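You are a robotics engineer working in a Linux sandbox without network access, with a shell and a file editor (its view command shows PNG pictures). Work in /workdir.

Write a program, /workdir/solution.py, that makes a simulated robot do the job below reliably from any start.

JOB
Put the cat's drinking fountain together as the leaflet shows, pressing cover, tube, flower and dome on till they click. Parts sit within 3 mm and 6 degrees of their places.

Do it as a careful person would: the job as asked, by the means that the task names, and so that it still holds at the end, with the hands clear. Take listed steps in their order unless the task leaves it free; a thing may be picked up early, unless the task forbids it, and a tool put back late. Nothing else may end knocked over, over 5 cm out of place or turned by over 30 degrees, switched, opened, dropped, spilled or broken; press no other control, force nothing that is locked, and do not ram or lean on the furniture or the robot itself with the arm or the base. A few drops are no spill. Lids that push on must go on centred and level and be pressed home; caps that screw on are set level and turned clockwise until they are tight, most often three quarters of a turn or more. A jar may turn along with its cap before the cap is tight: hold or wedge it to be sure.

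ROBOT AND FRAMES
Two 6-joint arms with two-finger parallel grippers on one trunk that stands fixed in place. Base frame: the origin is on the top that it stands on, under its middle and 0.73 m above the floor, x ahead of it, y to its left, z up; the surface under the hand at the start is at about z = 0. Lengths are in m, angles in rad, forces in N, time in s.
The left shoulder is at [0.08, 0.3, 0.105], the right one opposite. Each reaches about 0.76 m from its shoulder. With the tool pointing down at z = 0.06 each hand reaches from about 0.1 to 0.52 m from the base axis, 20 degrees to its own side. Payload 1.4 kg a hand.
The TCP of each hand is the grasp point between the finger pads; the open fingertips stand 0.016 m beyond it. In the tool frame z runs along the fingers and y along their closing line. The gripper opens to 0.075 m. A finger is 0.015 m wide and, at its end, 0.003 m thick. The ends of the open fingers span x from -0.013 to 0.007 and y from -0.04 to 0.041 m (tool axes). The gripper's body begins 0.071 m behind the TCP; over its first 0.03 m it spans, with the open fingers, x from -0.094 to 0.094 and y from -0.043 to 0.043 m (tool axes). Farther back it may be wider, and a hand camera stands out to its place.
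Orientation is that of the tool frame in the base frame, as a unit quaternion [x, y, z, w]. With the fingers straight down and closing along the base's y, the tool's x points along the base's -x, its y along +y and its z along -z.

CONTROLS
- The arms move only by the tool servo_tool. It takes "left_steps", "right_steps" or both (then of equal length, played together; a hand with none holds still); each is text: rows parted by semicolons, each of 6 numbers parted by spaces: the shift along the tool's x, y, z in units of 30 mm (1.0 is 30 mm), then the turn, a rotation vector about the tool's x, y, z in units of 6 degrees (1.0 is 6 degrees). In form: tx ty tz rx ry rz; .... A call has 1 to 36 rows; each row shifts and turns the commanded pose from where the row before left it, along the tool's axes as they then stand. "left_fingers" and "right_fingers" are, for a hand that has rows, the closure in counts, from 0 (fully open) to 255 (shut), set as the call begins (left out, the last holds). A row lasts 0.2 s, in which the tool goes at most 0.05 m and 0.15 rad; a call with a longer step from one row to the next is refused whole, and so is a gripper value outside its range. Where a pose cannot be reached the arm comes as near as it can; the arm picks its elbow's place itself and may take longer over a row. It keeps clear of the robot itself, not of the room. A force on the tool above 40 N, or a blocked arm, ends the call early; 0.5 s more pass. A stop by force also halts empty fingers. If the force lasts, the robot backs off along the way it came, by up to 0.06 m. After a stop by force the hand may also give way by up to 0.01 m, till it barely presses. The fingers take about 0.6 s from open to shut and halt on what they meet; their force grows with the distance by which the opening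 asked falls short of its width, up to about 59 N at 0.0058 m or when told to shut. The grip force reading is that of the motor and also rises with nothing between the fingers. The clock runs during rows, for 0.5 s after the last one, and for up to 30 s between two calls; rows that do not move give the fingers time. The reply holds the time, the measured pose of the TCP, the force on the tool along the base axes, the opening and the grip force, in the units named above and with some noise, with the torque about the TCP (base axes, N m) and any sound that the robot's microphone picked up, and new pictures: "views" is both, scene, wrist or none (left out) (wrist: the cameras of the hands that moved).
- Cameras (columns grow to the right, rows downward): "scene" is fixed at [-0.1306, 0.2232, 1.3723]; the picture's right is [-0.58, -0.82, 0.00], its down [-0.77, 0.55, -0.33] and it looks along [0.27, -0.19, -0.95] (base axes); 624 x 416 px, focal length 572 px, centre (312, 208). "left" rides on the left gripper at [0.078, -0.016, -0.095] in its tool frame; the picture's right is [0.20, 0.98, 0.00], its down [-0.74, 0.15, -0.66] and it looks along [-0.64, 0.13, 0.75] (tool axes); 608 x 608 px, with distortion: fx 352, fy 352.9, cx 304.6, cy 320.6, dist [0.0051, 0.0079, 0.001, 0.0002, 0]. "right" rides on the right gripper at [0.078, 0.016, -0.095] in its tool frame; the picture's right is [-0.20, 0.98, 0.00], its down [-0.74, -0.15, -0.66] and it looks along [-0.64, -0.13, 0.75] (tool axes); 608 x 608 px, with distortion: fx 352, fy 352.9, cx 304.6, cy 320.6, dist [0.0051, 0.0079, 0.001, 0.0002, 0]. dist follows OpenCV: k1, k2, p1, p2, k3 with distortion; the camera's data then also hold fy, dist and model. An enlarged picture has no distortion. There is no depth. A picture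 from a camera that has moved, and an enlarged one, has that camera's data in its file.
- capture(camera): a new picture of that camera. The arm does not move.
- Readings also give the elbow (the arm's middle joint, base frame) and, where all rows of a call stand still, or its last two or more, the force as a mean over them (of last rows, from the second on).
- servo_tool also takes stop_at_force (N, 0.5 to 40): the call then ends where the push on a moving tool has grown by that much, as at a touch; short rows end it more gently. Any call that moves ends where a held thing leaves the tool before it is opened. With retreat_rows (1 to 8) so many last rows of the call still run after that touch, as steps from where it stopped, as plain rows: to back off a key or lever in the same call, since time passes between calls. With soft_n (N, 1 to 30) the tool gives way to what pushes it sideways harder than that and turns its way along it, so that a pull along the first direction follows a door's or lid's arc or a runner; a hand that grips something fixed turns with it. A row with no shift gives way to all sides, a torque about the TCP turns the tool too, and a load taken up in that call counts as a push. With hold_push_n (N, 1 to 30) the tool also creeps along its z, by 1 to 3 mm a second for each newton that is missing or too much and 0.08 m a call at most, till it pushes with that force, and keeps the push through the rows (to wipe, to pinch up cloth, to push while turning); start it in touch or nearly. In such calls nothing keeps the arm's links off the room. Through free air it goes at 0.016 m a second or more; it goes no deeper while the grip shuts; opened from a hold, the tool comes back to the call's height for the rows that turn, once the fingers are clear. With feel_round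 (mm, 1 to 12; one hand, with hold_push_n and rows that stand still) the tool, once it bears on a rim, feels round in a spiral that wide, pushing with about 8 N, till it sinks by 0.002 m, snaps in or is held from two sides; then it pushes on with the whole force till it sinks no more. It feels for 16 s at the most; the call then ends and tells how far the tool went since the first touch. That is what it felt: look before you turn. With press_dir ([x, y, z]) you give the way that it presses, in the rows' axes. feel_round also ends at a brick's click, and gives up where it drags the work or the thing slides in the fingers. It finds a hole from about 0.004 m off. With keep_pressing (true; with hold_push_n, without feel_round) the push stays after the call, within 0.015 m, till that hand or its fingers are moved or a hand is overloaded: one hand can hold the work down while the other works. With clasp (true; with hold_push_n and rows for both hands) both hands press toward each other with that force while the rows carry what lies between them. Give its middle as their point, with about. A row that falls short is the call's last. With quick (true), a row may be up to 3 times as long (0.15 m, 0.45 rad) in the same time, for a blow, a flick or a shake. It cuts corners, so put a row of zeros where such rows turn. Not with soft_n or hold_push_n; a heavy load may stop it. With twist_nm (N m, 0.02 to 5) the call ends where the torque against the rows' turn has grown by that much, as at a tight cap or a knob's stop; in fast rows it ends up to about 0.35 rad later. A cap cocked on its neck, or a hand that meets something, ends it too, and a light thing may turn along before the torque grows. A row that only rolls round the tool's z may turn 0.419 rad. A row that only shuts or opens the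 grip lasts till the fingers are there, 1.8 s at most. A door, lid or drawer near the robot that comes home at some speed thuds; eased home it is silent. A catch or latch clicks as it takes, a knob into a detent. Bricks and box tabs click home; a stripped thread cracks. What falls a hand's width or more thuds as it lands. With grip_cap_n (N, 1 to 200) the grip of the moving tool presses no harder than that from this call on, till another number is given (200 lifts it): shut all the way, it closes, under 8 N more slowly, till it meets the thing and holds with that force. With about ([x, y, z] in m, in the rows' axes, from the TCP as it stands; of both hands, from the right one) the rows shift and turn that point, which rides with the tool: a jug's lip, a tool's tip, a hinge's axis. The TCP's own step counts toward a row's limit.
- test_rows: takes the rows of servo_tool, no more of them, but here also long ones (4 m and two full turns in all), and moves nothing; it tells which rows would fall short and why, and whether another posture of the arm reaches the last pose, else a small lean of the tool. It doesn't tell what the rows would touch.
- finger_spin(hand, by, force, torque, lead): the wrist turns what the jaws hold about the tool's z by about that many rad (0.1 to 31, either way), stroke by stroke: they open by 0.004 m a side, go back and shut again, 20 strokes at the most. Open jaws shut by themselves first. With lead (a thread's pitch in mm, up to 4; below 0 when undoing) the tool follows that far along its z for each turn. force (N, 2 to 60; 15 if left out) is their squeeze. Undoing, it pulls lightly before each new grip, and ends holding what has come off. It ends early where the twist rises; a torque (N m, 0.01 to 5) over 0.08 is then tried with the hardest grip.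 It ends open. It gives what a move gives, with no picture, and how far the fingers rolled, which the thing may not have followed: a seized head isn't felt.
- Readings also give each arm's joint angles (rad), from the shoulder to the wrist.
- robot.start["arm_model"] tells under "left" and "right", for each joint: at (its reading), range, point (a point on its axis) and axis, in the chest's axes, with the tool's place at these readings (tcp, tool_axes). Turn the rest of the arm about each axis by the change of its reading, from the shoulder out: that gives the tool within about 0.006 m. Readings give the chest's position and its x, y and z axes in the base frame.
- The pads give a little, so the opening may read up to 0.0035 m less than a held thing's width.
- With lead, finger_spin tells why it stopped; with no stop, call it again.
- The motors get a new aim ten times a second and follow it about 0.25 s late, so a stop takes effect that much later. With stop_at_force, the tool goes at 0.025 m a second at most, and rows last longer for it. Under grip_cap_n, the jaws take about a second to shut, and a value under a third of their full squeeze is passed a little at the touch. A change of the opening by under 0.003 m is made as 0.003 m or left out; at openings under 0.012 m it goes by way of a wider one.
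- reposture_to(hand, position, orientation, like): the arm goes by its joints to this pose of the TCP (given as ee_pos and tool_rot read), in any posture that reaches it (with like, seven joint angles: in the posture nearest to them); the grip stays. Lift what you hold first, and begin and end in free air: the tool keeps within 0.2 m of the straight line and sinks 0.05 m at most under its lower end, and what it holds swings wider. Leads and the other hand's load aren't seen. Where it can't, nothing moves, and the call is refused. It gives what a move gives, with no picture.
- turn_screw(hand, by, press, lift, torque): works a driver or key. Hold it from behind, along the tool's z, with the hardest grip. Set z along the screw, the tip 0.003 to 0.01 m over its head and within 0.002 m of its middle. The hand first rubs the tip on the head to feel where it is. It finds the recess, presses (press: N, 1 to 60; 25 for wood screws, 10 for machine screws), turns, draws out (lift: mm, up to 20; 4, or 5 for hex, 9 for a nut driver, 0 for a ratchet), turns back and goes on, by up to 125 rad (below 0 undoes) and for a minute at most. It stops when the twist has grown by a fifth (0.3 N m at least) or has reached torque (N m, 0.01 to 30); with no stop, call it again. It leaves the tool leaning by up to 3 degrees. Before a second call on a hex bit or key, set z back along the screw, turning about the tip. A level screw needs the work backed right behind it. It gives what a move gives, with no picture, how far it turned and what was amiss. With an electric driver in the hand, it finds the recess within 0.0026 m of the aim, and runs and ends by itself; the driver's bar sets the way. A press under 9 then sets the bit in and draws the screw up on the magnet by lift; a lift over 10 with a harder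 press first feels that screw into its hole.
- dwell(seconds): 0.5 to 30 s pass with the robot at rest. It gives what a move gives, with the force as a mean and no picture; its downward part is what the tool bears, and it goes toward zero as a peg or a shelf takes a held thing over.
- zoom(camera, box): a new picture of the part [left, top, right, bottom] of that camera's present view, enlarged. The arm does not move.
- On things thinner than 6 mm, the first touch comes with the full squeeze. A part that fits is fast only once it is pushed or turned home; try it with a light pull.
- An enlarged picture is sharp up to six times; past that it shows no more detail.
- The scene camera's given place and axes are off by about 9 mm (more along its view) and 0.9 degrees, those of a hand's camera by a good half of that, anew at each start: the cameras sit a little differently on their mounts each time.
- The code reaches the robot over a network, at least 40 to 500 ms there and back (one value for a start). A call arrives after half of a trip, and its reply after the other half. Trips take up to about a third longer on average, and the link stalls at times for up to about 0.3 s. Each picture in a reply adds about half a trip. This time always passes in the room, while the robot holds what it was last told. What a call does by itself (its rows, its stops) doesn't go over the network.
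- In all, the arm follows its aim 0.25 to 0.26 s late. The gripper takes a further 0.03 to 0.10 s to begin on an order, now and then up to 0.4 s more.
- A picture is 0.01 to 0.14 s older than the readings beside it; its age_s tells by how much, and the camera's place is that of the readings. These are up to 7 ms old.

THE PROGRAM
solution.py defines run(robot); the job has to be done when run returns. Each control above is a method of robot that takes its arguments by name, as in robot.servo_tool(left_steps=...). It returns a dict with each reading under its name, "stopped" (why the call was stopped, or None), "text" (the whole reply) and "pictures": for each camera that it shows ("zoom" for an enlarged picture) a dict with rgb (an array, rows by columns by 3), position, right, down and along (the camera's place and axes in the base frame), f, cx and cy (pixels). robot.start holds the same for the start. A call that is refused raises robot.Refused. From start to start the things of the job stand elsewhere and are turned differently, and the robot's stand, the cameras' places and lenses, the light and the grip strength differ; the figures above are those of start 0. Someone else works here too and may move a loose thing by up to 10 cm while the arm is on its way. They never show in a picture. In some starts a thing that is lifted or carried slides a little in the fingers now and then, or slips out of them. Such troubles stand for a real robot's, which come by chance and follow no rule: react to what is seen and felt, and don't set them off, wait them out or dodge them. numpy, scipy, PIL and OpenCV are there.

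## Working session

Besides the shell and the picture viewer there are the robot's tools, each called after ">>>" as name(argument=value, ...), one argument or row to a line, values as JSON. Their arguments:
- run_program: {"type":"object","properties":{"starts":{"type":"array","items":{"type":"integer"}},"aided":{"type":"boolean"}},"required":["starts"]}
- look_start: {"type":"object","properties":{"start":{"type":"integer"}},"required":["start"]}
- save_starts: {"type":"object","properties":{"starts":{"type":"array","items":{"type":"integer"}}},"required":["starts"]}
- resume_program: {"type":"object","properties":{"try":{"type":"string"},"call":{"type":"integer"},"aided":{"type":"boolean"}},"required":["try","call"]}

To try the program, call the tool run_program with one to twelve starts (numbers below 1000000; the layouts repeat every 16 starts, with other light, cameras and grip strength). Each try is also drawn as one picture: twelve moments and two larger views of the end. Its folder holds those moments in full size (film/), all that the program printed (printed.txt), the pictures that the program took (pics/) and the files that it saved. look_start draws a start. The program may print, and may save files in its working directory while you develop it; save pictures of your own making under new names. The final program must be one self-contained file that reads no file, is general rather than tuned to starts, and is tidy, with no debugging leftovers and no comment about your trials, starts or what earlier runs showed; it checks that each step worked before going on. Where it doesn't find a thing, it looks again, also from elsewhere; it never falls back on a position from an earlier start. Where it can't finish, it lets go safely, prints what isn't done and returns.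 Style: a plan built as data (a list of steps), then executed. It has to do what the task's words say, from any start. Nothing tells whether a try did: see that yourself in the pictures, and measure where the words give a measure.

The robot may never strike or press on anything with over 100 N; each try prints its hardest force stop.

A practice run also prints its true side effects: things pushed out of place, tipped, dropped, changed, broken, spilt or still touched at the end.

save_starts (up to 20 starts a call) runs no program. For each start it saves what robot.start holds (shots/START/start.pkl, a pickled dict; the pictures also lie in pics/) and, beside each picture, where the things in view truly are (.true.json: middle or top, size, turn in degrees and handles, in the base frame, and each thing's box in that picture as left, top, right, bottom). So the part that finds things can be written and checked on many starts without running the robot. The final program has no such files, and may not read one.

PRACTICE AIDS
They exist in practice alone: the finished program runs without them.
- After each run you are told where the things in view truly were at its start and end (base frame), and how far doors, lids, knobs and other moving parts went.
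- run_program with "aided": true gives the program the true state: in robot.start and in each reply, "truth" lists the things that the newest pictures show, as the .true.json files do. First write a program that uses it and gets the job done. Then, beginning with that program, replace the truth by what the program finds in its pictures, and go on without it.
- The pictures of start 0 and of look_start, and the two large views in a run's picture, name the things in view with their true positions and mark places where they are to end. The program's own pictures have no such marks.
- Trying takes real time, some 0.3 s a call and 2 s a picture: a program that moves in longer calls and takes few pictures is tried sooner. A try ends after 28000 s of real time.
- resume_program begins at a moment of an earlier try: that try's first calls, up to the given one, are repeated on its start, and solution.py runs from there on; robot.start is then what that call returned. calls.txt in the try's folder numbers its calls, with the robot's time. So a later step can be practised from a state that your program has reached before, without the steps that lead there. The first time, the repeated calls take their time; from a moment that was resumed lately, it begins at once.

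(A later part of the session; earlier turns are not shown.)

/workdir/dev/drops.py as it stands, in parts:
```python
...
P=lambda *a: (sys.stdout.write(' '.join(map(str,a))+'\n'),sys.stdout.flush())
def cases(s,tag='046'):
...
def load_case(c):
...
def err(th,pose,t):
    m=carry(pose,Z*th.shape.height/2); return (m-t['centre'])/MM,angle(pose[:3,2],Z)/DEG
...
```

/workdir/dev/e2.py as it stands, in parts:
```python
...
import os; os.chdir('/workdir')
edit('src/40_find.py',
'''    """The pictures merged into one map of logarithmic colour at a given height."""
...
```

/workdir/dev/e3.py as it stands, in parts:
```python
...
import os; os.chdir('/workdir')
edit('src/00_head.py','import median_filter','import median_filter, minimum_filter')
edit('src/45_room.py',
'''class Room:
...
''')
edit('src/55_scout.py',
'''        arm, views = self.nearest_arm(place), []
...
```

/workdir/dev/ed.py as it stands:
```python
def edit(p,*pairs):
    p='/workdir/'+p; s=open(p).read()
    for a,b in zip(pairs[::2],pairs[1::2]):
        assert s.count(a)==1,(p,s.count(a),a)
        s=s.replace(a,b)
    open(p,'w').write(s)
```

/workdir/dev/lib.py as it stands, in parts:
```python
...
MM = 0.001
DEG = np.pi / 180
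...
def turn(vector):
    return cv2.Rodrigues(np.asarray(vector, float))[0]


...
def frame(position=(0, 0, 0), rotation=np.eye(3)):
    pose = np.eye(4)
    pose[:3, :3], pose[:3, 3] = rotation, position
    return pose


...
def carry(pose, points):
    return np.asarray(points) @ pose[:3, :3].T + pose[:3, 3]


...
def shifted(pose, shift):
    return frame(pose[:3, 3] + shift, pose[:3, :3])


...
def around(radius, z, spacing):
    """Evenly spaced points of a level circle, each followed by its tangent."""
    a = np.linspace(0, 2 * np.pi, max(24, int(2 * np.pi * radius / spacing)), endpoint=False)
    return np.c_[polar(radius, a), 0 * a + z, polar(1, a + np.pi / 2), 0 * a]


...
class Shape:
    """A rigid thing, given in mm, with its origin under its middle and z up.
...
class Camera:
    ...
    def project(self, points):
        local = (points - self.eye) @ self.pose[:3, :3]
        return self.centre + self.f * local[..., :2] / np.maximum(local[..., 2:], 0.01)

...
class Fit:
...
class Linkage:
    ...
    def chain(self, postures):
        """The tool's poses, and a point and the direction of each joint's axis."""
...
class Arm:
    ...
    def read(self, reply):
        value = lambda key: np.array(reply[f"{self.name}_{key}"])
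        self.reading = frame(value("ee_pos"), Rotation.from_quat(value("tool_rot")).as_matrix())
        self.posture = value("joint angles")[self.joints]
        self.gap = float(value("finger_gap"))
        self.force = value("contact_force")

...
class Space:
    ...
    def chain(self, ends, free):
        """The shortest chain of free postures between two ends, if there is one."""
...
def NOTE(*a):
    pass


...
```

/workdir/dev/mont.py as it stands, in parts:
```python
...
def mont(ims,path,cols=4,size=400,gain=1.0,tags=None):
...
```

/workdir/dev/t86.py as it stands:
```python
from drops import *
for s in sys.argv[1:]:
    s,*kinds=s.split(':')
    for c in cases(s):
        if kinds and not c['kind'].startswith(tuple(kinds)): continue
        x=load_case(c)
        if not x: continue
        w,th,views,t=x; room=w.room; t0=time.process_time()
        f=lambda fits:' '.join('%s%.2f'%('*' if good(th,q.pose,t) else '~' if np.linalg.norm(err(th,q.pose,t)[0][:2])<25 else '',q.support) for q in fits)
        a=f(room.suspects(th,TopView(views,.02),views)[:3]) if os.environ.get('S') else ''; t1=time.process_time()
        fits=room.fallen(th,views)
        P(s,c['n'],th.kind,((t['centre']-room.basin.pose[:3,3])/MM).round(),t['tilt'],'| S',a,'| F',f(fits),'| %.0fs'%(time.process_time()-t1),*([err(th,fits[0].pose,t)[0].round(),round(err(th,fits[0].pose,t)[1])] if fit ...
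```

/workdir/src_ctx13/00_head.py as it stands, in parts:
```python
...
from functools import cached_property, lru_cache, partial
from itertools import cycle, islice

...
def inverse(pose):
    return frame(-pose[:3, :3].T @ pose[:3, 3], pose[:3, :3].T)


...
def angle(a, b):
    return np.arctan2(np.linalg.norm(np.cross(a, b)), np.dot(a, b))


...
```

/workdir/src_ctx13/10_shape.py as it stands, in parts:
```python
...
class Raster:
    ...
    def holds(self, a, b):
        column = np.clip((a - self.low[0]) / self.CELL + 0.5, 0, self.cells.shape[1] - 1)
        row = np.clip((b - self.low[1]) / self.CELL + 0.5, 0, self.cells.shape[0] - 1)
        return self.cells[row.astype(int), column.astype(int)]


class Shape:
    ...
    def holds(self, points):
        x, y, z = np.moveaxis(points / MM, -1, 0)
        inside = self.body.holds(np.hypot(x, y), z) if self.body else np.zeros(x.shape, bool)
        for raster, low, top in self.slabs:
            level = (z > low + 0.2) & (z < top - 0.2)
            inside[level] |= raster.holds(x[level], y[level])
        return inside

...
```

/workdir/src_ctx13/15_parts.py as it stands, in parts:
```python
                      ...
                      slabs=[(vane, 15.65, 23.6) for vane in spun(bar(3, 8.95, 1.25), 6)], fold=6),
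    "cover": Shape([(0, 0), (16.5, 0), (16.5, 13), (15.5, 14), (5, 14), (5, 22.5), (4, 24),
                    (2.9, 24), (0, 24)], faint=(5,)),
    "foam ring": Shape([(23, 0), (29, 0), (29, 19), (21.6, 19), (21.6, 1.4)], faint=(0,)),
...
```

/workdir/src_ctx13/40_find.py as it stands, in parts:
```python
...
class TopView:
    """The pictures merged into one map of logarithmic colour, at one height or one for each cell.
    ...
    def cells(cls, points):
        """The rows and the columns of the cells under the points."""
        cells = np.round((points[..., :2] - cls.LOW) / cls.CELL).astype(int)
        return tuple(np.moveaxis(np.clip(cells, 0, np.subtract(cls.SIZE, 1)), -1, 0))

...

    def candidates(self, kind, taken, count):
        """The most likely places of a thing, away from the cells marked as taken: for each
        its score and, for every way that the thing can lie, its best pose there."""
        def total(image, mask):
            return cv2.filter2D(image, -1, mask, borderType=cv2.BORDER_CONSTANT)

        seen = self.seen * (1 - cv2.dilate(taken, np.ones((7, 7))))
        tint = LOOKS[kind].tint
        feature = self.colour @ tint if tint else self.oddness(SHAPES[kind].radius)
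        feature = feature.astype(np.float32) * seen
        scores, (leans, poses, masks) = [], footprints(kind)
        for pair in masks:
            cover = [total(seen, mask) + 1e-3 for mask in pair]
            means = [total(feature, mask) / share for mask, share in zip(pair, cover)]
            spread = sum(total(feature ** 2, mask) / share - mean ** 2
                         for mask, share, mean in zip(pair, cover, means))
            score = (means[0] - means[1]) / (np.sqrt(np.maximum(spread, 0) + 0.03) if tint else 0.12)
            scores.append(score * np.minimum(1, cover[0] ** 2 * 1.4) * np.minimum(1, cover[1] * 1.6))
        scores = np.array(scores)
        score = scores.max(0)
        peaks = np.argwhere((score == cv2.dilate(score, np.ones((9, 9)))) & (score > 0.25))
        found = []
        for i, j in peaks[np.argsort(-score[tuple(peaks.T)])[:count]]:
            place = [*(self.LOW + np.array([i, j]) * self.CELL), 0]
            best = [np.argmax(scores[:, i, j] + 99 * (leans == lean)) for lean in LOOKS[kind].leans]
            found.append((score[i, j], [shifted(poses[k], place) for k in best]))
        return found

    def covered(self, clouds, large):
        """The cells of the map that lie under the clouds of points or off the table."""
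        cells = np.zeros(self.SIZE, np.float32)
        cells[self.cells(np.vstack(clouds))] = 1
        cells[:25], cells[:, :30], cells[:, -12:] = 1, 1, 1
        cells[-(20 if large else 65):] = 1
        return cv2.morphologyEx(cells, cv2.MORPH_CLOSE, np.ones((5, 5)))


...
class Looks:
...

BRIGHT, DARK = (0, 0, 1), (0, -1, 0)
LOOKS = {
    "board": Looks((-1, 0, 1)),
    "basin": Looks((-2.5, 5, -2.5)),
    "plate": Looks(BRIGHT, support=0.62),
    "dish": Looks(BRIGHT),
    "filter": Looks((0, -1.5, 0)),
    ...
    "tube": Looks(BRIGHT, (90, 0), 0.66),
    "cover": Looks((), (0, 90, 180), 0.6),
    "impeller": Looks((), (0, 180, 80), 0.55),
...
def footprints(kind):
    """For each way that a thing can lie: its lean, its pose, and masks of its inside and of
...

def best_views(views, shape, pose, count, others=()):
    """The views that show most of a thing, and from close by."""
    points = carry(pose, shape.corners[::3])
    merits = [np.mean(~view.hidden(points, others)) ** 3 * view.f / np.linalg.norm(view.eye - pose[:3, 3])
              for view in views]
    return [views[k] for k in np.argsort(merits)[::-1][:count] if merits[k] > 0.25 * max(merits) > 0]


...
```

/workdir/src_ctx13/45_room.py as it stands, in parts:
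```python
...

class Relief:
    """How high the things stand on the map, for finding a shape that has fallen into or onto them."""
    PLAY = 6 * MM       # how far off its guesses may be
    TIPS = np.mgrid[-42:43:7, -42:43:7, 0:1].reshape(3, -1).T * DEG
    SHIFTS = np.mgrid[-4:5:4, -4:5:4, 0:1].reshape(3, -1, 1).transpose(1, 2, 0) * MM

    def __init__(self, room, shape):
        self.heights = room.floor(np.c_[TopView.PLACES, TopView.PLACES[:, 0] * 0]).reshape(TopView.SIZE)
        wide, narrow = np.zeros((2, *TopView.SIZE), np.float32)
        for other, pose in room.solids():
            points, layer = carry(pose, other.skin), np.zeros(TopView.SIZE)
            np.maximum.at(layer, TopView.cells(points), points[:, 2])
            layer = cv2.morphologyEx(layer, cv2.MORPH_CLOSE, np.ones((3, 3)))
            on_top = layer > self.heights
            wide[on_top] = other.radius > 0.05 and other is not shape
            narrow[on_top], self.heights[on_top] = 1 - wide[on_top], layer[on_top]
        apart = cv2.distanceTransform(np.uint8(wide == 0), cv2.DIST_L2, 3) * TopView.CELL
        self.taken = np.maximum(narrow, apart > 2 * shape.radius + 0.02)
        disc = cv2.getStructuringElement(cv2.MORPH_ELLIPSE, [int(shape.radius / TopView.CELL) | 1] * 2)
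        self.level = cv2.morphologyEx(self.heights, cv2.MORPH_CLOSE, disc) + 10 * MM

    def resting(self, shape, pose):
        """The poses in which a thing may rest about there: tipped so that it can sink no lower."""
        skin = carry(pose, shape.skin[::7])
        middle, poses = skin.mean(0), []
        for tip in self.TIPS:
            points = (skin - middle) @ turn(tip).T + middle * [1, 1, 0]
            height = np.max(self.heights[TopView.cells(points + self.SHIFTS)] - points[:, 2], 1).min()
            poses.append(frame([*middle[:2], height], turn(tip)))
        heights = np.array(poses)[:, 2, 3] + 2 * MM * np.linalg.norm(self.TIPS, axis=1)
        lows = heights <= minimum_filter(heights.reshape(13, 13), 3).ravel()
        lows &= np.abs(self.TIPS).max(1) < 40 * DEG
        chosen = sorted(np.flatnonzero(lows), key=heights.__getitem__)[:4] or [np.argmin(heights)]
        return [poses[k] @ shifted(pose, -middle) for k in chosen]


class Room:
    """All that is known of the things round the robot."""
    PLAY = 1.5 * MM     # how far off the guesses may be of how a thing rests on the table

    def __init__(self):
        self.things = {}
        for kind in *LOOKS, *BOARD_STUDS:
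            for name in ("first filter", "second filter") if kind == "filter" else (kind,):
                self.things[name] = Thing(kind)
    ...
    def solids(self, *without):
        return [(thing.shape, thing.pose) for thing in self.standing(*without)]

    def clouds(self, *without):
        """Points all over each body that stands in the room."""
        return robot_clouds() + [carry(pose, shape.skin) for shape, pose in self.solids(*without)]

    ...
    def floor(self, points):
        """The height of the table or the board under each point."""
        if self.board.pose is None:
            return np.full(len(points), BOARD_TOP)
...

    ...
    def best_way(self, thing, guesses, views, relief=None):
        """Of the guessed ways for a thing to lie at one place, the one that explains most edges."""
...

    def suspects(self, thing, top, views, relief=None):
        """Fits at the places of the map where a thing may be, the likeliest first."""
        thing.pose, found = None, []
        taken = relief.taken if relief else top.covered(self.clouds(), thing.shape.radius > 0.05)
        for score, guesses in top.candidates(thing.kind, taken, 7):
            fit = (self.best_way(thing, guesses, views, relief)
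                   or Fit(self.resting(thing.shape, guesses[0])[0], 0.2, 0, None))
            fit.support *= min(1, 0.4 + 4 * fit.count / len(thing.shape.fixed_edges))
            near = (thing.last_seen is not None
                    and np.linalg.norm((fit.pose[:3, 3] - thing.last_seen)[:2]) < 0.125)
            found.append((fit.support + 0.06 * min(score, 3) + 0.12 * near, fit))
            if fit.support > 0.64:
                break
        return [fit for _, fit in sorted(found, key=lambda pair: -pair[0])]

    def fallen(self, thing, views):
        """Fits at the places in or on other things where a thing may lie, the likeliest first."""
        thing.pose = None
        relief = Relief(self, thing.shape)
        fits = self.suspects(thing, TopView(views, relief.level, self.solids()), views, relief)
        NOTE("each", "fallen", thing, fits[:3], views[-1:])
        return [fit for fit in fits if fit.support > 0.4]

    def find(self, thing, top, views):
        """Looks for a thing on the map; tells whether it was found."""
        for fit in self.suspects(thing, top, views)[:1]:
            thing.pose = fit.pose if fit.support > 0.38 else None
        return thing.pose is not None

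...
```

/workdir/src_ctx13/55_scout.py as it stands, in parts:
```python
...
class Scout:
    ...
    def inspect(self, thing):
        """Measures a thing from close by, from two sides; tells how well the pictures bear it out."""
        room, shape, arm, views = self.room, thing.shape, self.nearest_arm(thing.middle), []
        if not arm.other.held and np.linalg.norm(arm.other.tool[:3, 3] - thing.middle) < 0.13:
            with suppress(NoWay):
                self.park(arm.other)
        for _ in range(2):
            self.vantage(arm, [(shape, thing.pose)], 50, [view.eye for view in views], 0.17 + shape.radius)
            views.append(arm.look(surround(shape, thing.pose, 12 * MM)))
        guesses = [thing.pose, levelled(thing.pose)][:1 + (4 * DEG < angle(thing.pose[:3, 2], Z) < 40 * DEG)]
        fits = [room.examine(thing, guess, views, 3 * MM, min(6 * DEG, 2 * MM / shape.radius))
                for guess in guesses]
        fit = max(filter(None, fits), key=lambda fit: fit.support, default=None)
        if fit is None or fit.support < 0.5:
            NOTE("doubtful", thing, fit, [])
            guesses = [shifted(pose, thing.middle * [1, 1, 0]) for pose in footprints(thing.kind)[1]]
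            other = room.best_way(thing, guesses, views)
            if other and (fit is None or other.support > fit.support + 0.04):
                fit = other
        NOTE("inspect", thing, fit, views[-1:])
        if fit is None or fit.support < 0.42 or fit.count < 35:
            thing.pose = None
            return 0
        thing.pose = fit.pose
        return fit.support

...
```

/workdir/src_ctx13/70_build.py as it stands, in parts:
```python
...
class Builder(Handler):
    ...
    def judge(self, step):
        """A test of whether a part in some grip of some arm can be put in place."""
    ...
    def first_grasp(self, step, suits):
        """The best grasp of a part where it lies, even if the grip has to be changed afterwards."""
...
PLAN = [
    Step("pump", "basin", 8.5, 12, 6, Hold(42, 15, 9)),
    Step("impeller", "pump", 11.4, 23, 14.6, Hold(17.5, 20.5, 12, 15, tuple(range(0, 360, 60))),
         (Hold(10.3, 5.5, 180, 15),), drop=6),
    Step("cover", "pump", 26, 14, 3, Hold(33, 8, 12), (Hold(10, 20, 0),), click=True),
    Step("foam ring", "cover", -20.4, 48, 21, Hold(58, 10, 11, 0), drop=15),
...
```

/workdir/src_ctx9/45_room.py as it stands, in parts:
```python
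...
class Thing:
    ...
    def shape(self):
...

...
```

```bash
cd /workdir && python - <<'E'
import sys; sys.path.insert(0,'dev')
from ed import edit
s=open('src/45_room.py').read()
a=s.index('class Relief:'); b=s.index('class Room:')
new='''class Relief:
    """How high the things stand on the map, for finding one that has fallen into or onto them."""
    PLAY = 6 * MM       # how far off its guesses may be
    TIPS = np.mgrid[-42:43:7, -42:43:7, 0:1].reshape(3, -1).T * DEG
    SHIFTS = np.mgrid[-8:9:4, -8:9:4, 0:1].reshape(3, -1).T * MM

    def __init__(self, room, thing):
        self.heights = room.floor(np.c_[TopView.PLACES, TopView.PLACES[:, 0] * 0]).reshape(TopView.SIZE)
        apart = np.linalg.norm(TopView.PLACES - thing.last_seen[:2], axis=1).reshape(TopView.SIZE)
        narrow = np.zeros(TopView.SIZE, bool)
        for other, pose in room.solids():
            points, layer = carry(pose, other.skin), np.zeros(TopView.SIZE)
            np.maximum.at(layer, TopView.cells(points), points[:, 2])
            layer = cv2.morphologyEx(layer, cv2.MORPH_CLOSE, np.ones((3, 3)))
            on_top = layer > self.heights
            narrow[on_top], self.heights[on_top] = other.radius < 0.05 or other is thing.shape, layer[on_top]
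        self.taken = np.float32(narrow | (apart > 0.11 + thing.shape.radius))
        disc = cv2.getStructuringElement(cv2.MORPH_ELLIPSE, [int(thing.shape.radius / TopView.CELL) | 1] * 2)
        self.level = cv2.morphologyEx(self.heights, cv2.MORPH_CLOSE, disc) + 10 * MM

    def resting(self, shape, pose):
        """The poses in which a thing may rest about there: tipped so that it can sink no lower."""
        skin = carry(pose, shape.skin[::7])
        middle, poses = skin.mean(0) * [1, 1, 0], []
        for tip in self.TIPS:
            points = (skin - skin.mean(0)) @ turn(tip).T + middle
            heights = np.max(self.heights[TopView.cells(points + self.SHIFTS[:, None])] - points[:, 2], 1)
            k = np.argmin(heights + 0.6 * np.linalg.norm(self.SHIFTS, axis=1))
            poses.append(frame(middle + self.SHIFTS[k] + heights[k] * Z, turn(tip)))
        heights = np.array(poses)[:, 2, 3] + 2 * MM * np.linalg.norm(self.TIPS, axis=1)
        lows = heights <= minimum_filter(heights.reshape(13, 13), 3).ravel()
        lows &= np.abs(self.TIPS).max(1) < 40 * DEG
        chosen = sorted(np.flatnonzero(lows), key=heights.__getitem__)[:4] or [np.argmin(heights)]
        return [poses[k] @ shifted(pose, -skin.mean(0)) for k in chosen]


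'''
open('src/45_room.py','w').write(s[:a]+new+s[b:])
edit('src/45_room.py','Relief(self, thing.shape)','Relief(self, thing)','top.candidates(thing.kind, taken, 7)','top.candidates(thing.kind, taken, 3 if relief else 7)')
edit('src/40_find.py','"cover": Looks((), (0, 90, 180), 0.6)','"cover": Looks((), (0, 90, 139), 0.6)')
E
cat src/*.py > dev/lib.py; sed -n 75,135p src/10_shape.py; cd dev; cat > t87.py <<'E'
from drops import *
from mont import *
ims=[];tags=[]
for spec in sys.argv[1:]:
    s,n=spec.split(':'); c=[c for c in cases(s) if c['n']==int(n)][0]; w,th,views,t=load_case(c); room=w.room
    rel=Relief(room,th); top=TopView(views,rel.level,room.solids()); cand=top.candidates(th.kind,rel.taken,5)
    P(spec,[(round(float(sc),2),((g[0][:3,3]-t['centre'])[:2]/MM).round().tolist()) for sc,g in cand])
    a=np.clip((np.exp(top.colour)-6)*1.4,0,255).astype(np.uint8); a[rel.taken>0]//=3; i,j=TopView.cells(np.array(t['centre'])); a=a[i-60:i+60,j-60:j+60]
    ims.append(cv2.resize(a,None,fx=3,fy=3)); tags.append(spec)
mont(ims,'/workdir/pics/a.png',cols=4,size=360,tags=tags)
E
timeout 400 python t87.py 172:117 172:207 173:401 174:261 174:370 175:162 175:297 176:116
```

```text
        """Points all over its surface."""
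        points = [self.fixed_edges[:, :3]]
        if self.body:
            outline = along(np.vstack([self.profile, self.profile[:1]]), spacing)
            points += [around(r, z, spacing)[:, :3] for r, z in outline[:, :2]]
        for raster, low, top in self.slabs:
            cells = np.argwhere(raster.cells[::15, ::15])[:, ::-1] * 15 * raster.CELL + raster.low
            points += [np.c_[cells, np.full(len(cells), z)] for z in (low, top)]
        return np.vstack(points)

    def edges(self, eye):
        """Points and tangents of all edges and of the outlines as seen from eye."""
        eye = eye / MM
        edges = [self.fixed_edges]
        for ring, normals in self.shoulders:
            rays = eye - ring[:, :3]
            facing = np.c_[np.sum(rays[:, :2] * unit(ring[:, :2]), 1), rays[:, 2]] @ normals.T
            edges.append(ring[facing.prod(1) < 0])
        for (r0, z0), (r1, z1) in zip(self.profile, np.roll(self.profile, -1, 0)):
            if z1 - z0 < 1.4 or r0 == 0:
                continue
            cosine = (r0 + (r1 - r0) / (z1 - z0) * (eye[2] - z0)) / (np.hypot(*eye[:2]) + 1e-9)
            if abs(cosine) < 1:
                for a in np.arctan2(eye[1], eye[0]) + np.arccos(cosine) * np.array([-1, 1]):
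                    side = np.array([[*polar(r0, a), z0], [*polar(r1, a), z1]])
                    edges.append(along(side, self.spacing))
        edges = np.vstack(edges)
        return edges[:, :3] * MM, edges[:, 3:]

    def holds(self, points):
        x, y, z = np.moveaxis(points / MM, -1, 0)
        inside = self.body.holds(np.hypot(x, y), z) if self.body else np.zeros(x.shape, bool)
        for raster, low, top in self.slabs:
            level = (z > low + 0.2) & (z < top - 0.2)
            inside[level] |= raster.holds(x[level], y[level])
        return inside

    def hides(self, points, eye):
        """Which of the points lie behind this shape as seen from eye (all in its own frame)."""
        rays = eye - points
        with np.errstate(divide="ignore", invalid="ignore"):
            a = (self.corners.min(0) - points) / rays
            b = (self.corners.max(0) - points) / rays
        first = np.clip(np.nanmax(np.minimum(a, b), 1), 0, 1)
        last = np.clip(np.nanmin(np.maximum(a, b), 1), 0, 1)
        near = last > first
        shares = first[near, None] + (last - first)[near, None] * np.linspace(0, 1, 64)
        hidden = np.zeros(len(points), bool)
        hidden[near] = self.holds(points[near, None] + shares[..., None] * rays[near, None]).any(1)
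        return hidden


class Oval(Shape):
    """A soft round shape as it is when fingers press it along its y to a share of its width."""

    def __init__(self, shape, share):
        vars(self).update(vars(shape))
        self.stretch = np.array([1.25 - share / 4, share, 1])

    def edges(self, eye):
        points, tangents = super().edges(eye / self.stretch)
172:117 [(1.47, [-4.0, 10.0]), (1.12, [30.0, -112.0]), (0.66, [-98.0, -18.0]), (0.63, [-88.0, 6.0]), (0.46, [58.0, 44.0])]
172:207 [(1.04, [12.0, -2.0]), (0.95, [32.0, -114.0]), (0.91, [-76.0, 18.0]), (0.77, [-12.0, 10.0]), (0.48, [-100.0, -68.0])]
173:401 [(1.65, [-3.0, 55.0]), (1.64, [81.0, -75.0]), (1.64, [23.0, 15.0]), (1.54, [109.0, 29.0]), (1.38, [81.0, 55.0])]
174:261 [(2.29, [107.0, 74.0]), (1.76, [-1.0, -4.0]), (1.68, [-3.0, 78.0]), (1.61, [-17.0, -42.0]), (1.15, [119.0, 10.0])]
174:370 [(1.79, [-58.0, -17.0]), (1.76, [8.0, -5.0]), (1.62, [-46.0, -73.0]), (1.54, [68.0, -7.0]), (1.52, [58.0, -113.0])]
175:162 [(2.43, [84.0, 35.0]), (1.63, [-34.0, 41.0]), (1.44, [-56.0, 13.0]), (1.27, [-56.0, -59.0]), (1.26, [-52.0, -73.0])]
175:297 [(1.78, [-32.0, 71.0]), (1.7, [108.0, -27.0]), (1.31, [-34.0, -19.0]), (1.23, [-90.0, -13.0]), (1.19, [-10.0, -51.0])]
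176:116 [(1.58, [66.0, -92.0]), (0.99, [-14.0, 8.0]), (0.96, [-14.0, -6.0]), (0.66, [-70.0, -14.0]), (0.61, [-26.0, 32.0])]
```

View /workdir/pics/a.png

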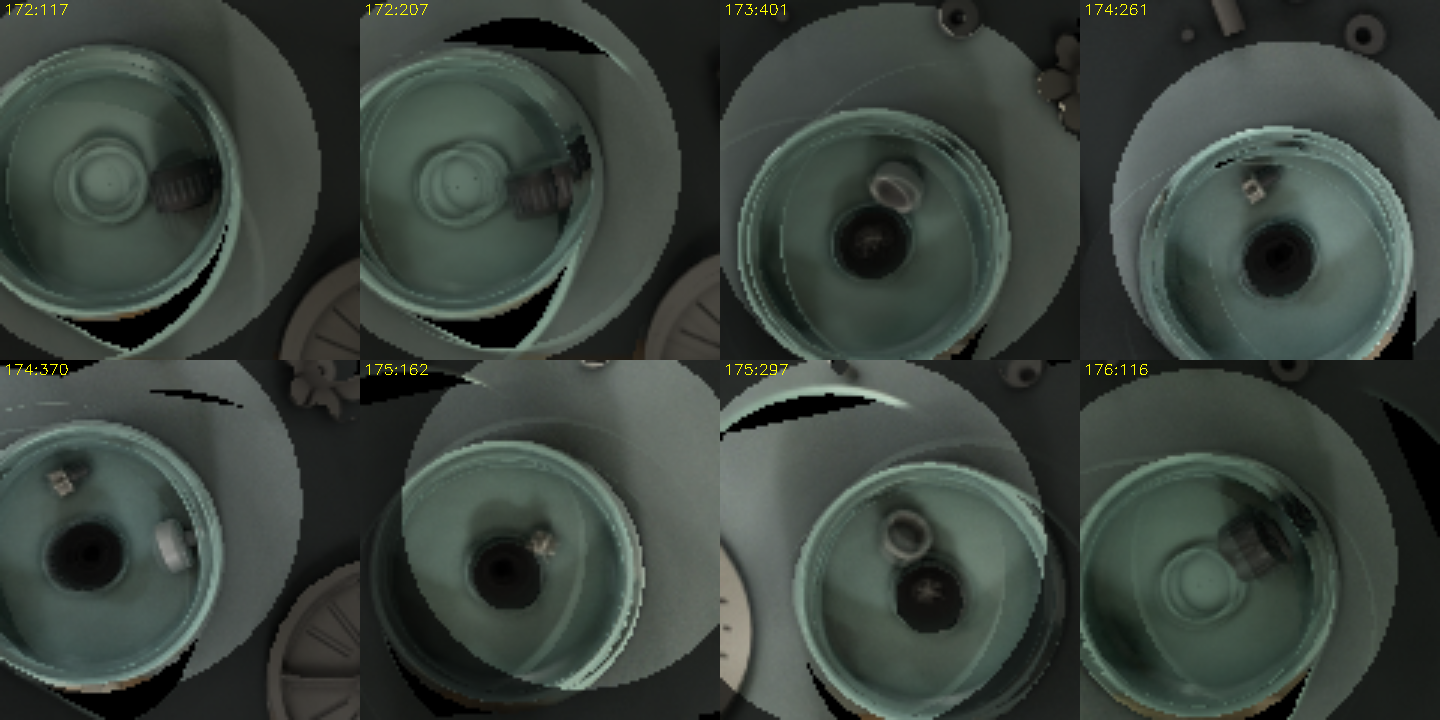

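```bash
cd /workdir && python - <<'E'
import sys; sys.path.insert(0,'dev')
from ed import edit
edit('src/40_find.py','def candidates(self, kind, taken, count):','def candidates(self, kind, taken, count, tint=None):',
'''        seen = self.seen * (1 - cv2.dilate(taken, np.ones((7, 7))))
        tint = LOOKS[kind].tint
''','''        seen, tint = self.seen * (1 - taken), tint or LOOKS[kind].tint
''','return cv2.morphologyEx(cells, cv2.MORPH_CLOSE, np.ones((5, 5)))','return cv2.dilate(cv2.morphologyEx(cells, cv2.MORPH_CLOSE, np.ones((5, 5))), np.ones((7, 7)))',
'BRIGHT, DARK = (0, 0, 1), (0, -1, 0)','BRIGHT, DARK, GREEN, NOT_GREEN = (0, 0, 1), (0, -1, 0), (-2.5, 5, -2.5), (5, -5, 0)',
'Looks((-2.5, 5, -2.5))','Looks(GREEN)')
s=open('src/45_room.py').read()
a=s.index('    def suspects('); b=s.index('    def find(self')
new='''    def fits_at(self, thing, places, views, relief=None):
        """Fits of a thing at scored places of the map, the likeliest first."""
        found = []
        for score, guesses in places:
            fit = (self.best_way(thing, guesses, views, relief)
                   or Fit(self.resting(thing.shape, guesses[0])[0], 0.2, 0, None))
            fit.support *= min(1, 0.4 + 4 * fit.count / len(thing.shape.fixed_edges))
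            near = (thing.last_seen is not None
                    and np.linalg.norm((fit.pose[:3, 3] - thing.last_seen)[:2]) < 0.125)
            found.append((fit.support + 0.06 * min(score, 3) + 0.12 * near, fit))
            if fit.support > 0.64:
                break
        return [fit for _, fit in sorted(found, key=lambda pair: -pair[0])]

    def suspects(self, thing, top, views):
        """Fits at the free places of the table where a thing may be."""
        thing.pose = None
        taken = top.covered(self.clouds(), thing.shape.radius > 0.05)
        return self.fits_at(thing, top.candidates(thing.kind, taken, 7), views)

    def fallen(self, thing, views):
        """Fits at the places where a thing may have fallen, also into or onto others."""
        thing.pose = None
        relief = Relief(self, thing)
        top = TopView(views, relief.level, self.solids())
        places = zip(*(top.candidates(thing.kind, relief.taken, 3, tint) for tint in (NOT_GREEN, None)))
        fits = self.fits_at(thing, chain(*places), views, relief)
        NOTE("each", "fallen", thing, fits[:3], views[-1:])
        return [fit for fit in fits if fit.support > 0.4]

'''
open('src/45_room.py','w').write(s[:a]+new+s[b:])
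edit('src/45_room.py','self.taken = np.float32(narrow | (apart > 0.11 + thing.shape.radius))','self.taken = cv2.dilate(np.float32(narrow | (apart > 0.11 + thing.shape.radius)), np.ones((3, 3)))')
edit('src/00_head.py','import cycle, islice','import chain, cycle, islice')
E
grep -n "chain" src/*.py | head; cat src/*.py > dev/lib.py; cd dev; cat > t87.py <<'E'
from drops import *
for s in sys.argv[1:]:
  for c in cases(s):
    x=load_case(c)
    if not x: continue
    w,th,views,t=x; room=w.room
    if th.kind=='filter' and t['tilt']>60: continue
    rel=Relief(room,th); top=TopView(views,rel.level,room.solids()); o=[]
    for tint in (5,-5,0),(2.5,-5,2.5),(3.5,-5,1.5),None:
        cand=top.candidates(th.kind,rel.taken,4,tint); d=[np.linalg.norm((carry(g[0],Z*th.shape.height/2)-t['centre'])[:2])/MM for sc,g in cand]
        k=int(np.argmin(d)) if d else -1; o.append('%d:%2.0f'%(k,d[k]) if d and d[k]<25 else '  - ')
    P(s,c['n'],th.kind,t['tilt'],'   '.join(o))
E
(timeout 500 python t87.py 172 173 174 175 176 > /tmp/a.txt 2>&1 & timeout 500 python t87.py 177 178 179 180 181 182 183 > /tmp/b.txt 2>&1; wait); cat /tmp/a.txt /tmp/b.txt
```

```text
src/00_head.py:11:from itertools import chain, cycle, islice
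src/10_shape.py:5:    """Evenly spaced points of a chain of straight pieces, each followed by its tangent."""
src/30_arm.py:29:    def chain(self, postures):
src/30_arm.py:45:        return self.chain(postures)[0]
src/30_arm.py:55:            tools, points, axes = self.chain(postures[todo])
src/30_arm.py:293:        _, points, axes = self.true.chain(self.posture)
src/30_arm.py:341:        _, points, axes = self.true.chain(self.posture)
src/30_arm.py:406:        joints = self.true.chain(postures)[1]
src/45_room.py:209:        fits = self.fits_at(thing, chain(*places), views, relief)
src/50_space.py:77:        """A chain of postures from where the arm is to the goal. The robot has to agree to it,
172 117 pump 90 0:10   0: 6   0: 6   0:11
172 171 pump 90 0:10   0: 6   0: 6   0:11
172 207 pump 90 0: 6   0: 6   0: 6   0:12
173 118 pump 12 0: 4   0: 4   0: 4   0: 5
173 238 impeller 75 0: 6   2:11   0: 6   0: 5
173 401 cover 139 0: 8   0: 8   0: 8     - 
173 436 cover 139 0: 3   0: 1   0: 1   3: 8
174 115 pump 11 0: 6   0: 6   0: 6   0: 6
174 225 impeller 75 0: 7   0: 4   0: 4   1: 6
174 261 impeller 75 0: 7   0: 2   0: 7   1: 4
174 300 impeller 75 0: 7   0: 5   0: 7   1: 4
174 370 cover 90 0: 7   0: 7   0: 7   1: 9
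174 412 cover 90 0: 7   0: 7   0: 7   0: 9
174 448 cover 90 0:11   0:12   0:11   0:11
174 499 cover 90 0: 3   0: 5   0: 5   0: 6
175 162 impeller 27 0: 2   0: 2   0: 2     - 
175 205 impeller 27 0: 1   0: 1   0: 1   2: 1
175 297 cover 139 0: 6   0: 5   0: 5     - 
175 333 cover 139 0: 6   0: 7   0: 7   3: 9
175 381 cover 139 0: 8   0: 6   0: 6   3: 9
176 116 pump 90 0: 7   0: 6   0: 7   2:15
176 159 pump 90 0: 7   0: 6   0: 7   2:15
176 208 pump 90 0: 2   0: 2   0: 2   0:13
176 320 cover 0 0: 1   0: 3   0: 1   0: 5
176 481 foam ring 138   -    0: 6   0:15   0: 6
176 524 foam ring 138   -    1: 6   0:15   0: 6
176 567 foam ring 138   -    0:13   1:13   1:13
176 718 dish 36   -    0:13   2: 9   0:17
177 355 dish 52   -    0:21     -      - 
177 367 dish 52   -      -      -      - 
177 389 dish 52   -      -      -    0:22
177 414 dish 52   -      -      -      - 
177 436 dish 52   -      -      -      - 
177 719 plate 28 0:16   0: 3   0: 6   0: 4
178 299 dish 45   -    0:16     -    1:22
178 311 dish 45   -      -      -      - 
178 332 dish 45 3:22   0:23   1:23     - 
178 344 dish 45   -      -    2:22   0:19
178 673 plate 36 2:17   0:20   1:16   0:22
179 329 filter 0   -      -      -    2: 3
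179 477 flower 0 0: 6   2: 6   0: 6   0: 1
180 443 filter 0 0: 4   0: 4   0: 4   0: 9
180 579 plate 31 0:18   0: 9   0:16   0:12
181 172 impeller 180 0: 6   0: 3   0: 4   0: 4
181 458 dish 36 1:19   0:14   1:17     - 
181 772 plate 24 1:12   0: 3   0: 9   0: 3
182 304 plate 0 1: 9   0:14   1: 7   0: 5
182 399 flower 0 3:10     -      -    0: 3
183 168 cover 138 0: 9   3: 3   0: 7   0:12
183 290 foam ring 143   -    0: 1   3:14   0: 4
183 327 foam ring 143   -    0: 1   3:16   0: 4
183 375 foam ring 143   -    0: 1   0:14   0: 4
183 531 plate 39 0:16   0:19   0:17   0:18
183 677 flower 0 0: 5   1: 5   0: 5   0: 1
```

```bash
cd /workdir && python - <<'E'
import sys; sys.path.insert(0,'dev')
from ed import edit
edit('src/40_find.py','BRIGHT, DARK, GREEN, NOT_GREEN = (0, 0, 1), (0, -1, 0), (-2.5, 5, -2.5), (5, -5, 0)','BRIGHT, DARK, GREEN, NOT_GREEN = (0, 0, 1), (0, -1, 0), (-2.5, 5, -2.5), (2.5, -5, 2.5)')
edit('src/45_room.py','relief.taken, 3, tint)','relief.taken, 2, tint)')
E
cat src/*.py > dev/lib.py; cd dev; cat > t88.py <<'E'
from drops import *
from mont import *
ims=[]
for s,n in (183,168),(173,436),(175,333):
    c=[c for c in cases(s) if c['n']==n][0]; w,th,views,t=load_case(c); fit=w.room.fallen(th,views)[0]; P(fit.support,fit.count,err(th,fit.pose,t))
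    for v in best_views(views,th.shape,fit.pose,2,w.room.solids()):
        u=v.project(carry(fit.pose,Z*.012)).astype(int); a=np.clip(v.rgb*(150/max(40,np.percentile(v.rgb,85))),0,255).astype(np.uint8); k=4
        x0,y0=np.clip(u-55,0,None); a=cv2.resize(a[y0:y0+110,x0:x0+110],None,fx=k,fy=k,interpolation=cv2.INTER_CUBIC)
        for r in 16.5,13:
            for q in v.project(carry(fit.pose,around(r,0,3)[:,:3]*MM)): cv2.circle(a,tuple(((q-[x0,y0]+.5)*k).astype(int)),1,(255,0,0),-1)
        ims.append(a)
mont(ims,'/workdir/pics/a.png',cols=3,size=400)
E
timeout 400 python t88.py
```

```text
0.4357734413256707 419.73990332660776 (array([-2.2,  0.3,  1.5]), np.float64(1.8764087297077265))
0.5064265370761974 99.09510796271061 (array([  57.5, -103.9,   -6.6]), np.float64(112.77473288295849))
0.42258618908926954 409.95794654198613 (array([-3.5,  3.7, 11.9]), np.float64(12.425559713492811))
```

View /workdir/pics/a.png

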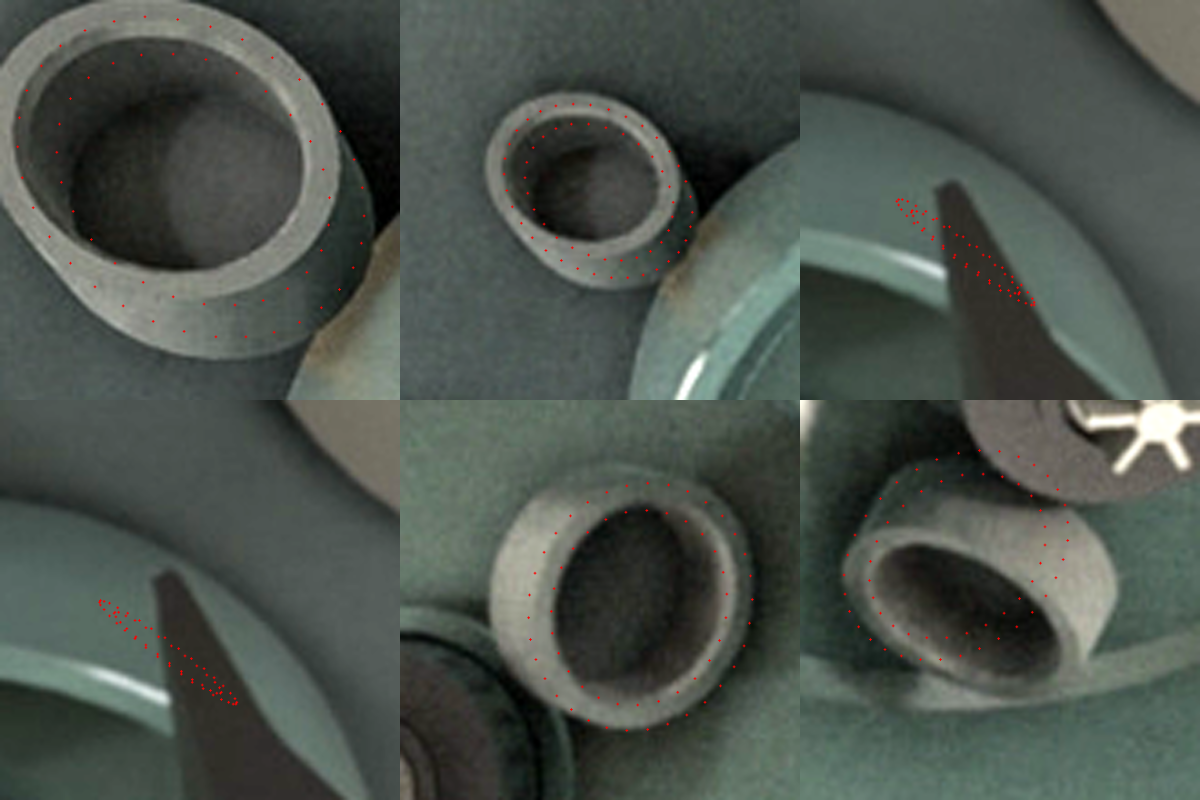

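```bash
cd /workdir && python - <<'E'
import sys; sys.path.insert(0,'dev')
from ed import edit
edit('src/15_parts.py','''Shape([(0, 0), (16.5, 0), (16.5, 13), (15.5, 14), (5, 14), (5, 22.5), (4, 24),
                    (2.9, 24), (0, 24)], faint=(5,))''','''Shape([(0, 0), (13.2, 0), (16.5, 0), (16.5, 13), (15.5, 14), (5, 14), (5, 22.5), (4, 24),
                    (2.9, 24), (0, 24)], faint=(6,))''')
edit('src/45_room.py','''        places = zip(*(top.candidates(thing.kind, relief.taken, 2, tint) for tint in (NOT_GREEN, None)))
        fits = self.fits_at(thing, chain(*places), views, relief)
''','''        places = zip(*(top.candidates(thing.kind, relief.taken, 2, tint) for tint in (NOT_GREEN, None)))
        places = [(score, all_ways(thing, guesses[0])) for score, guesses in chain(*places)]
        fits = self.fits_at(thing, places, views, relief)
''')
edit('src/40_find.py','''def best_views(''','''def all_ways(thing, pose):
    """All the ways in which a thing can lie at the place of that pose."""
    place = carry(pose, Z * thing.shape.height / 2) * [1, 1, 0]
    return [shifted(way, place) for way in footprints(thing.kind)[1]]


def best_views(''')
edit('src/55_scout.py','''            guesses = [shifted(pose, thing.middle * [1, 1, 0]) for pose in footprints(thing.kind)[1]]
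            other = room.best_way(thing, guesses, views)
''','''            other = room.best_way(thing, all_ways(thing, thing.pose), views)
''')
E
cat src/*.py > dev/lib.py; cd dev; (timeout 570 python t86.py 172 173 175 > /tmp/a.txt 2>&1 & timeout 570 python t86.py 174 176 183 > /tmp/b.txt 2>&1; wait); cat /tmp/a.txt /tmp/b.txt
```

```text
172 117 pump [-2. 56. 29.] 90 | S  | F ~0.70 | 25s [ 3. -8.  8.] 88
172 171 pump [-2. 56. 29.] 90 | S  | F *0.71 | 23s [ 3. -7.  7.] 89
172 207 pump [-2. 56. 29.] 90 | S  | F *0.62 *0.63 | 68s [ 3.  2. -5.] 92
173 118 pump [-25.  28.  26.] 12 | S  | F *0.71 | 25s [-0. -3.  1.] 11
173 238 impeller [-85.  69.   8.] 75 | S  | F *0.56 0.52 0.42 | 75s [0. 1. 8.] 76
173 401 cover [-41.  19.  20.] 139 | S  | F *0.78 | 26s [-2. -0.  0.] 139
173 436 cover [-41.  19.  20.] 139 | S  | F *0.80 | 21s [-1. -0. -3.] 139
175 162 impeller [-23.  24.  21.] 27 | S  | F *0.52 | 109s [-1. -1.  3.] 25
175 205 impeller [-23.  24.  21.] 27 | S  | F *0.55 | 103s [-1. -1.  6.] 26
175 297 cover [-39. -19.  20.] 139 | S  | F *0.68 | 24s [-1.  1.  3.] 138
175 333 cover [-39. -19.  20.] 139 | S  | F *0.66 | 23s [-2.  1.  1.] 139
175 381 cover [-39. -19.  20.] 139 | S  | F *0.71 | 23s [-1.  4.  1.] 139
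174 115 pump [-30. -25.  26.] 11 | S  | F *0.80 | 32s [-0. -2.  1.] 12
174 225 impeller [-53. -12.  16.] 75 | S  | F *0.57 *0.57 | 95s [-2. -2.  8.] 75
174 261 impeller [-53. -12.  16.] 75 | S  | F *0.61 *0.63 | 71s [-2.  2.  5.] 75
174 300 impeller [-53. -12.  16.] 75 | S  | F *0.56 *0.56 0.47 | 74s [-2. -1.  9.] 75
174 370 cover [-10.  63.  25.] 90 | S  | F *0.72 | 23s [-1.  0.  3.] 90
174 412 cover [-10.  63.  25.] 90 | S  | F *0.71 | 25s [-0. -0.  2.] 90
174 448 cover [-10.  63.  25.] 90 | S  | F *0.71 | 23s [ 2. -9. -0.] 90
174 499 cover [-10.  63.  25.] 90 | S  | F *0.70 | 26s [-3.  0.  3.] 89
176 116 pump [-33.  42.  29.] 90 | S  | F *0.69 | 18s [-3.  1.  2.] 91
176 159 pump [-33.  42.  29.] 90 | S  | F *0.73 | 18s [-2.  1.  1.] 92
176 208 pump [-33.  42.  29.] 90 | S  | F *0.67 | 18s [-4. -4.  4.] 89
176 320 cover [-48. -25.  20.] 0 | S  | F *0.63 *0.62 0.43 | 97s [ 0. -1.  0.] 0
176 481 foam ring [-29. -34.  34.] 138 | S  | F ~0.67 | 25s [-2.  2.  0.] 43
```

```bash
cd /workdir/dev && cat > t89.py <<'E'
from drops import *
def overlap(room,th,pose):
    pts=carry(pose,th.shape.skin[::5]); return np.mean(np.any([sh.holds(carry(inverse(p),pts)) for sh,p in room.solids(th)],0))
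for spec in sys.argv[1:]:
    s,n=spec.split(':'); c=[c for c in cases(s) if c['n']==int(n)][0]; w,th,views,t=load_case(c); room=w.room
    sus=room.suspects(th,TopView(views,.02),views)[:3]
    fit=room.fallen(th,views)[0]; ov=overlap(room,th,fit.pose)
    pose=shifted(fit.pose,-err(th,fit.pose,t)[0]*MM+(room.basin.middle-[.375,.035 if s=='175' else -.015,.047])); th.pose=pose
    step=[x for x in PLAN if room[x.part] is th][0]; o=''
    try:
        g=w.first_grasp(step,w.judge(step)); T=pose@inverse(g.grip); o='%s w%.0f roll%d open %.0f merit %.1f down %.0f'%(g.arm.name,g.hold.width,g.hold.roll,g.opening/MM,g.merit,angle(T[:3,2],-Z)/DEG)
    except Mishap as e: o=str(e)
    P(spec,th.kind,t['tilt'],'ov %.2f/%.2f'%(ov,overlap(room,th,pose)),'junk',[(round(q.support,2),round(float(overlap(room,th,q.pose)),2)) for q in sus],o)
E
(timeout 570 python t89.py 172:117 173:401 175:297 176:116 174:261 > /tmp/a.txt 2>&1 & timeout 570 python t89.py 174:370 176:481 183:290 183:168 173:436 > /tmp/b.txt 2>&1; wait); cat /tmp/a.txt /tmp/b.txt; awk '/DROP foam/{p=1} p' ../runs/046_start183/notes.txt | grep -E "inspect|doubtful" | head -12 | cut -c1-120;  awk '/DROP cover/{p=1} p' ../runs/046_start173/notes.txt | tail -25 | cut -c1-150
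```

```text
172:117 pump 90 ov 0.00/0.03 junk [(np.float64(0.3), 0.01), (np.float64(0.31), 0.0), (np.float64(0.3), 0.03)] the pump cannot be reached
173:401 cover 139 ov 0.00/0.00 junk [(np.float64(0.38), 0.39), (np.float64(0.33), 0.0), (np.float64(0.36), 0.0)] left w33 roll0 open 49 merit 1.6 down 2
175:297 cover 139 ov 0.00/0.01 junk [(np.float64(0.72), 0.0)] left w33 roll0 open 41 merit -0.1 down 26
176:116 pump 90 ov 0.00/0.03 junk [(np.float64(0.47), 0.0), (np.float64(0.33), 0.0), (np.float64(0.3), 0.0)] right w42 roll0 open 50 merit 1.2 down 9
174:261 impeller 75 ov 0.00/0.01 junk [(np.float64(0.53), 0.0), (np.float64(0.41), 0.0), (np.float64(0.28), 0.0)] the impeller cannot be reached
174:370 cover 90 ov 0.00/0.00 junk [(np.float64(0.3), 0.4), (np.float64(0.37), 0.12), (np.float64(0.37), 0.0)] left w33 roll0 open 49 merit 0.9 down 15
176:481 foam ring 138 ov 0.01/0.02 junk [(np.float64(0.44), 0.0), (np.float64(0.43), 0.0), (np.float64(0.36), 0.0)] right w58 roll0 open 66 merit 1.3 down 9
183:290 foam ring 143 ov 0.02/0.01 junk [(np.float64(0.53), 0.13), (np.float64(0.4), 0.0), (np.float64(0.28), 0.0)] left w58 roll0 open 74 merit 1.2 down 12
183:168 cover 138 ov 0.00/0.00 junk [(np.float64(0.5), 0.37), (np.float64(0.59), 0.0), (np.float64(0.45), 0.0)] right w33 roll0 open 49 merit 0.5 down 16
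173:436 cover 139 ov 0.11/0.00 junk [(np.float64(0.45), 0.0), (np.float64(0.41), 0.19), (np.float64(0.4), 0.03)] right w33 roll0 open 49 merit 1.5 down 3
#278 t526 inspect cover sup 0.76 n346 err[-1.1 -1.   1.1] tilt 0.2/0 pic 42
#296 t568 doubtful foam ring sup 0.05 n258 err[-182.8  173.     1.4] tilt 65.2/143 pic
#296 t568 inspect foam ring sup 0.05 n258 err[-182.8  173.     1.4] tilt 65.2/143 pic 43
#302 t607 inspect foam ring sup 0.59 n257 err[-0.8 -0.8  1.2] tilt 37.1/143 pic 46
#308 t619 inspect cover sup 0.75 n341 err[ 0.1 -0.5  1.2] tilt 0.2/0 pic 47
#314 t630 doubtful foam ring sup 0.49 n266 err[ 0.2  2.1 -0.2] tilt 37.2/143 pic
#314 t630 inspect foam ring sup 0.49 n266 err[ 0.2  2.1 -0.2] tilt 37.2/143 pic 48
#333 t683 inspect foam ring sup 0.58 n258 err[-0.7 -0.9  0.8] tilt 37.1/143 pic 49
#339 t693 doubtful foam ring sup 0.18 n181 err[128.1  42.1  -1.7] tilt 100.9/143 pic
#339 t693 inspect foam ring sup 0.58 n179 err[123.1  46.6  -4. ] tilt 90.3/143 pic 50
#345 t717 doubtful foam ring sup 0.24 n225 err[-184.1  146.1   -1.2] tilt 65.6/143 pic
#345 t717 inspect foam ring sup 0.24 n225 err[-184.1  146.1   -1.2] tilt 65.6/143 pic 51
#501 t1030 test left 25 left hand would fall short: row 24, 25 (row 24: joint 4 at its end (1 is at the shoulder); short by 0.041 m and 0.646 rad; no 
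#501 t1030 meeting [0.52, -0.27, 2.24, -0.15, 0.48, -0.21] [0.31, -0.26, 2.71, -1.19, 0.48, 1.59] 2.7674
#504 t1034 grip cover sup 0.36 n180 err[-50.4  -5.8 197. ] tilt 139.1/139 pic 78 [-5.5 -0.6  9.2 -0.9 -3.9  0.3]
#506 t1036 test left 24 left hand would fall short: row 23, 24 (row 23: joint 4 at its end (1 is at the shoulder); short by 0.046 m and 0.768 rad; no 
#506 t1036 meeting [0.52, -1.12, 2.78, -0.34, 0.9, -0.06] [0.65, -0.15, 1.96, 0.1, 0.42, 0.72] 2.755
#509 t1040 grip cover sup 0.34 n180 err[-112.8  -88.5  230.6] tilt 122.6/139 pic 79 [-6.1 -0.2  9.3 -0.5 -3.8  0.6]
#511 t1042 test left 16 left hand would fall short: row 15, 16 (row 15: joint 4 at its end (1 is at the shoulder); short by 0.028 m and 0.454 rad; no 
#511 t1042 meeting [0.3, -0.22, 2.56, -0.9, 0.58, 1.06] [0.41, -0.09, 2.05, 0.24, 0.52, 1.61] 2.7298
#514 t1047 grip cover sup 0.34 n190 err[-28.1 -58.7 190.4] tilt 108.3/139 pic 80 [ 2.4 -0.9 -1.4 -1.4  0.3  0.6]
#516 t1049 test left 15 left hand would fall short: row 14, 15 (row 14: joint 6 at its end (1 is at the shoulder); short by 0.04 m and 0.628 rad; no c
#516 t1049 meeting [0.41, -0.62, 2.71, -0.82, 0.25, 0.3] [1.07, -0.85, 2.71, -0.32, 1.5, 1.36] 2.7098
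#519 t1053 grip cover sup 0.36 n181 err[-136.3  -61.4  209.7] tilt 132.1/139 pic 81 [-5.9 -0.3  7.9 -0.4  0.5  0. ]
#521 t1055 test left 24 left hand would fall short: row 23, 24 (row 23: joint 4 at its end (1 is at the shoulder); short by 0.024 m and 0.419 rad; no 
#521 t1055 meeting [0.52, -0.27, 2.24, -0.15, 0.48, -0.21] [0.36, -0.34, 2.83, -1.34, 0.28, -1.18] 2.6797
#524 t1058 grip cover sup 0.37 n179 err[-49.9  -1.1 202.4] tilt 137.7/139 pic 82 [-8.5 -0.3 12.7 -0.4 -5.  -0. ]
#526 t1060 test left 25 left hand would fall short: row 24, 25 (row 24: joint 4 at its end (1 is at the shoulder); short by 0.049 m and 0.82 rad; no c
#526 t1060 meeting [0.51, -0.14, 2.36, 0.49, 0.33, 1.45] [1.56, -0.68, 2.39, 0.36, 1.92, -1.74] 2.9241
#529 t1068 grip cover sup 0.38 n190 err[-141.2  -37.2  159.2] tilt 70.0/139 pic 83 [ 2.7 -0.6 -2.5 -0.6  0.4 -0.6]
#532 t1077 cut []
cover: the left arm's move ended early (None)
#533 t1077 grip cover sup 0.35 n187 err[-159.4  -32.2  140.1] tilt 68.4/139 pic 84 [-2.4  0.1 11.8  1.4  3.7 -4.3]
cover: there is no place for the cover
#533 t1077 STEP cover False real 5512 cpu 349 rss 374
   truth [([0.333, 0.005, 0.029], 139)]
CHECKPOINT cover call 533
```

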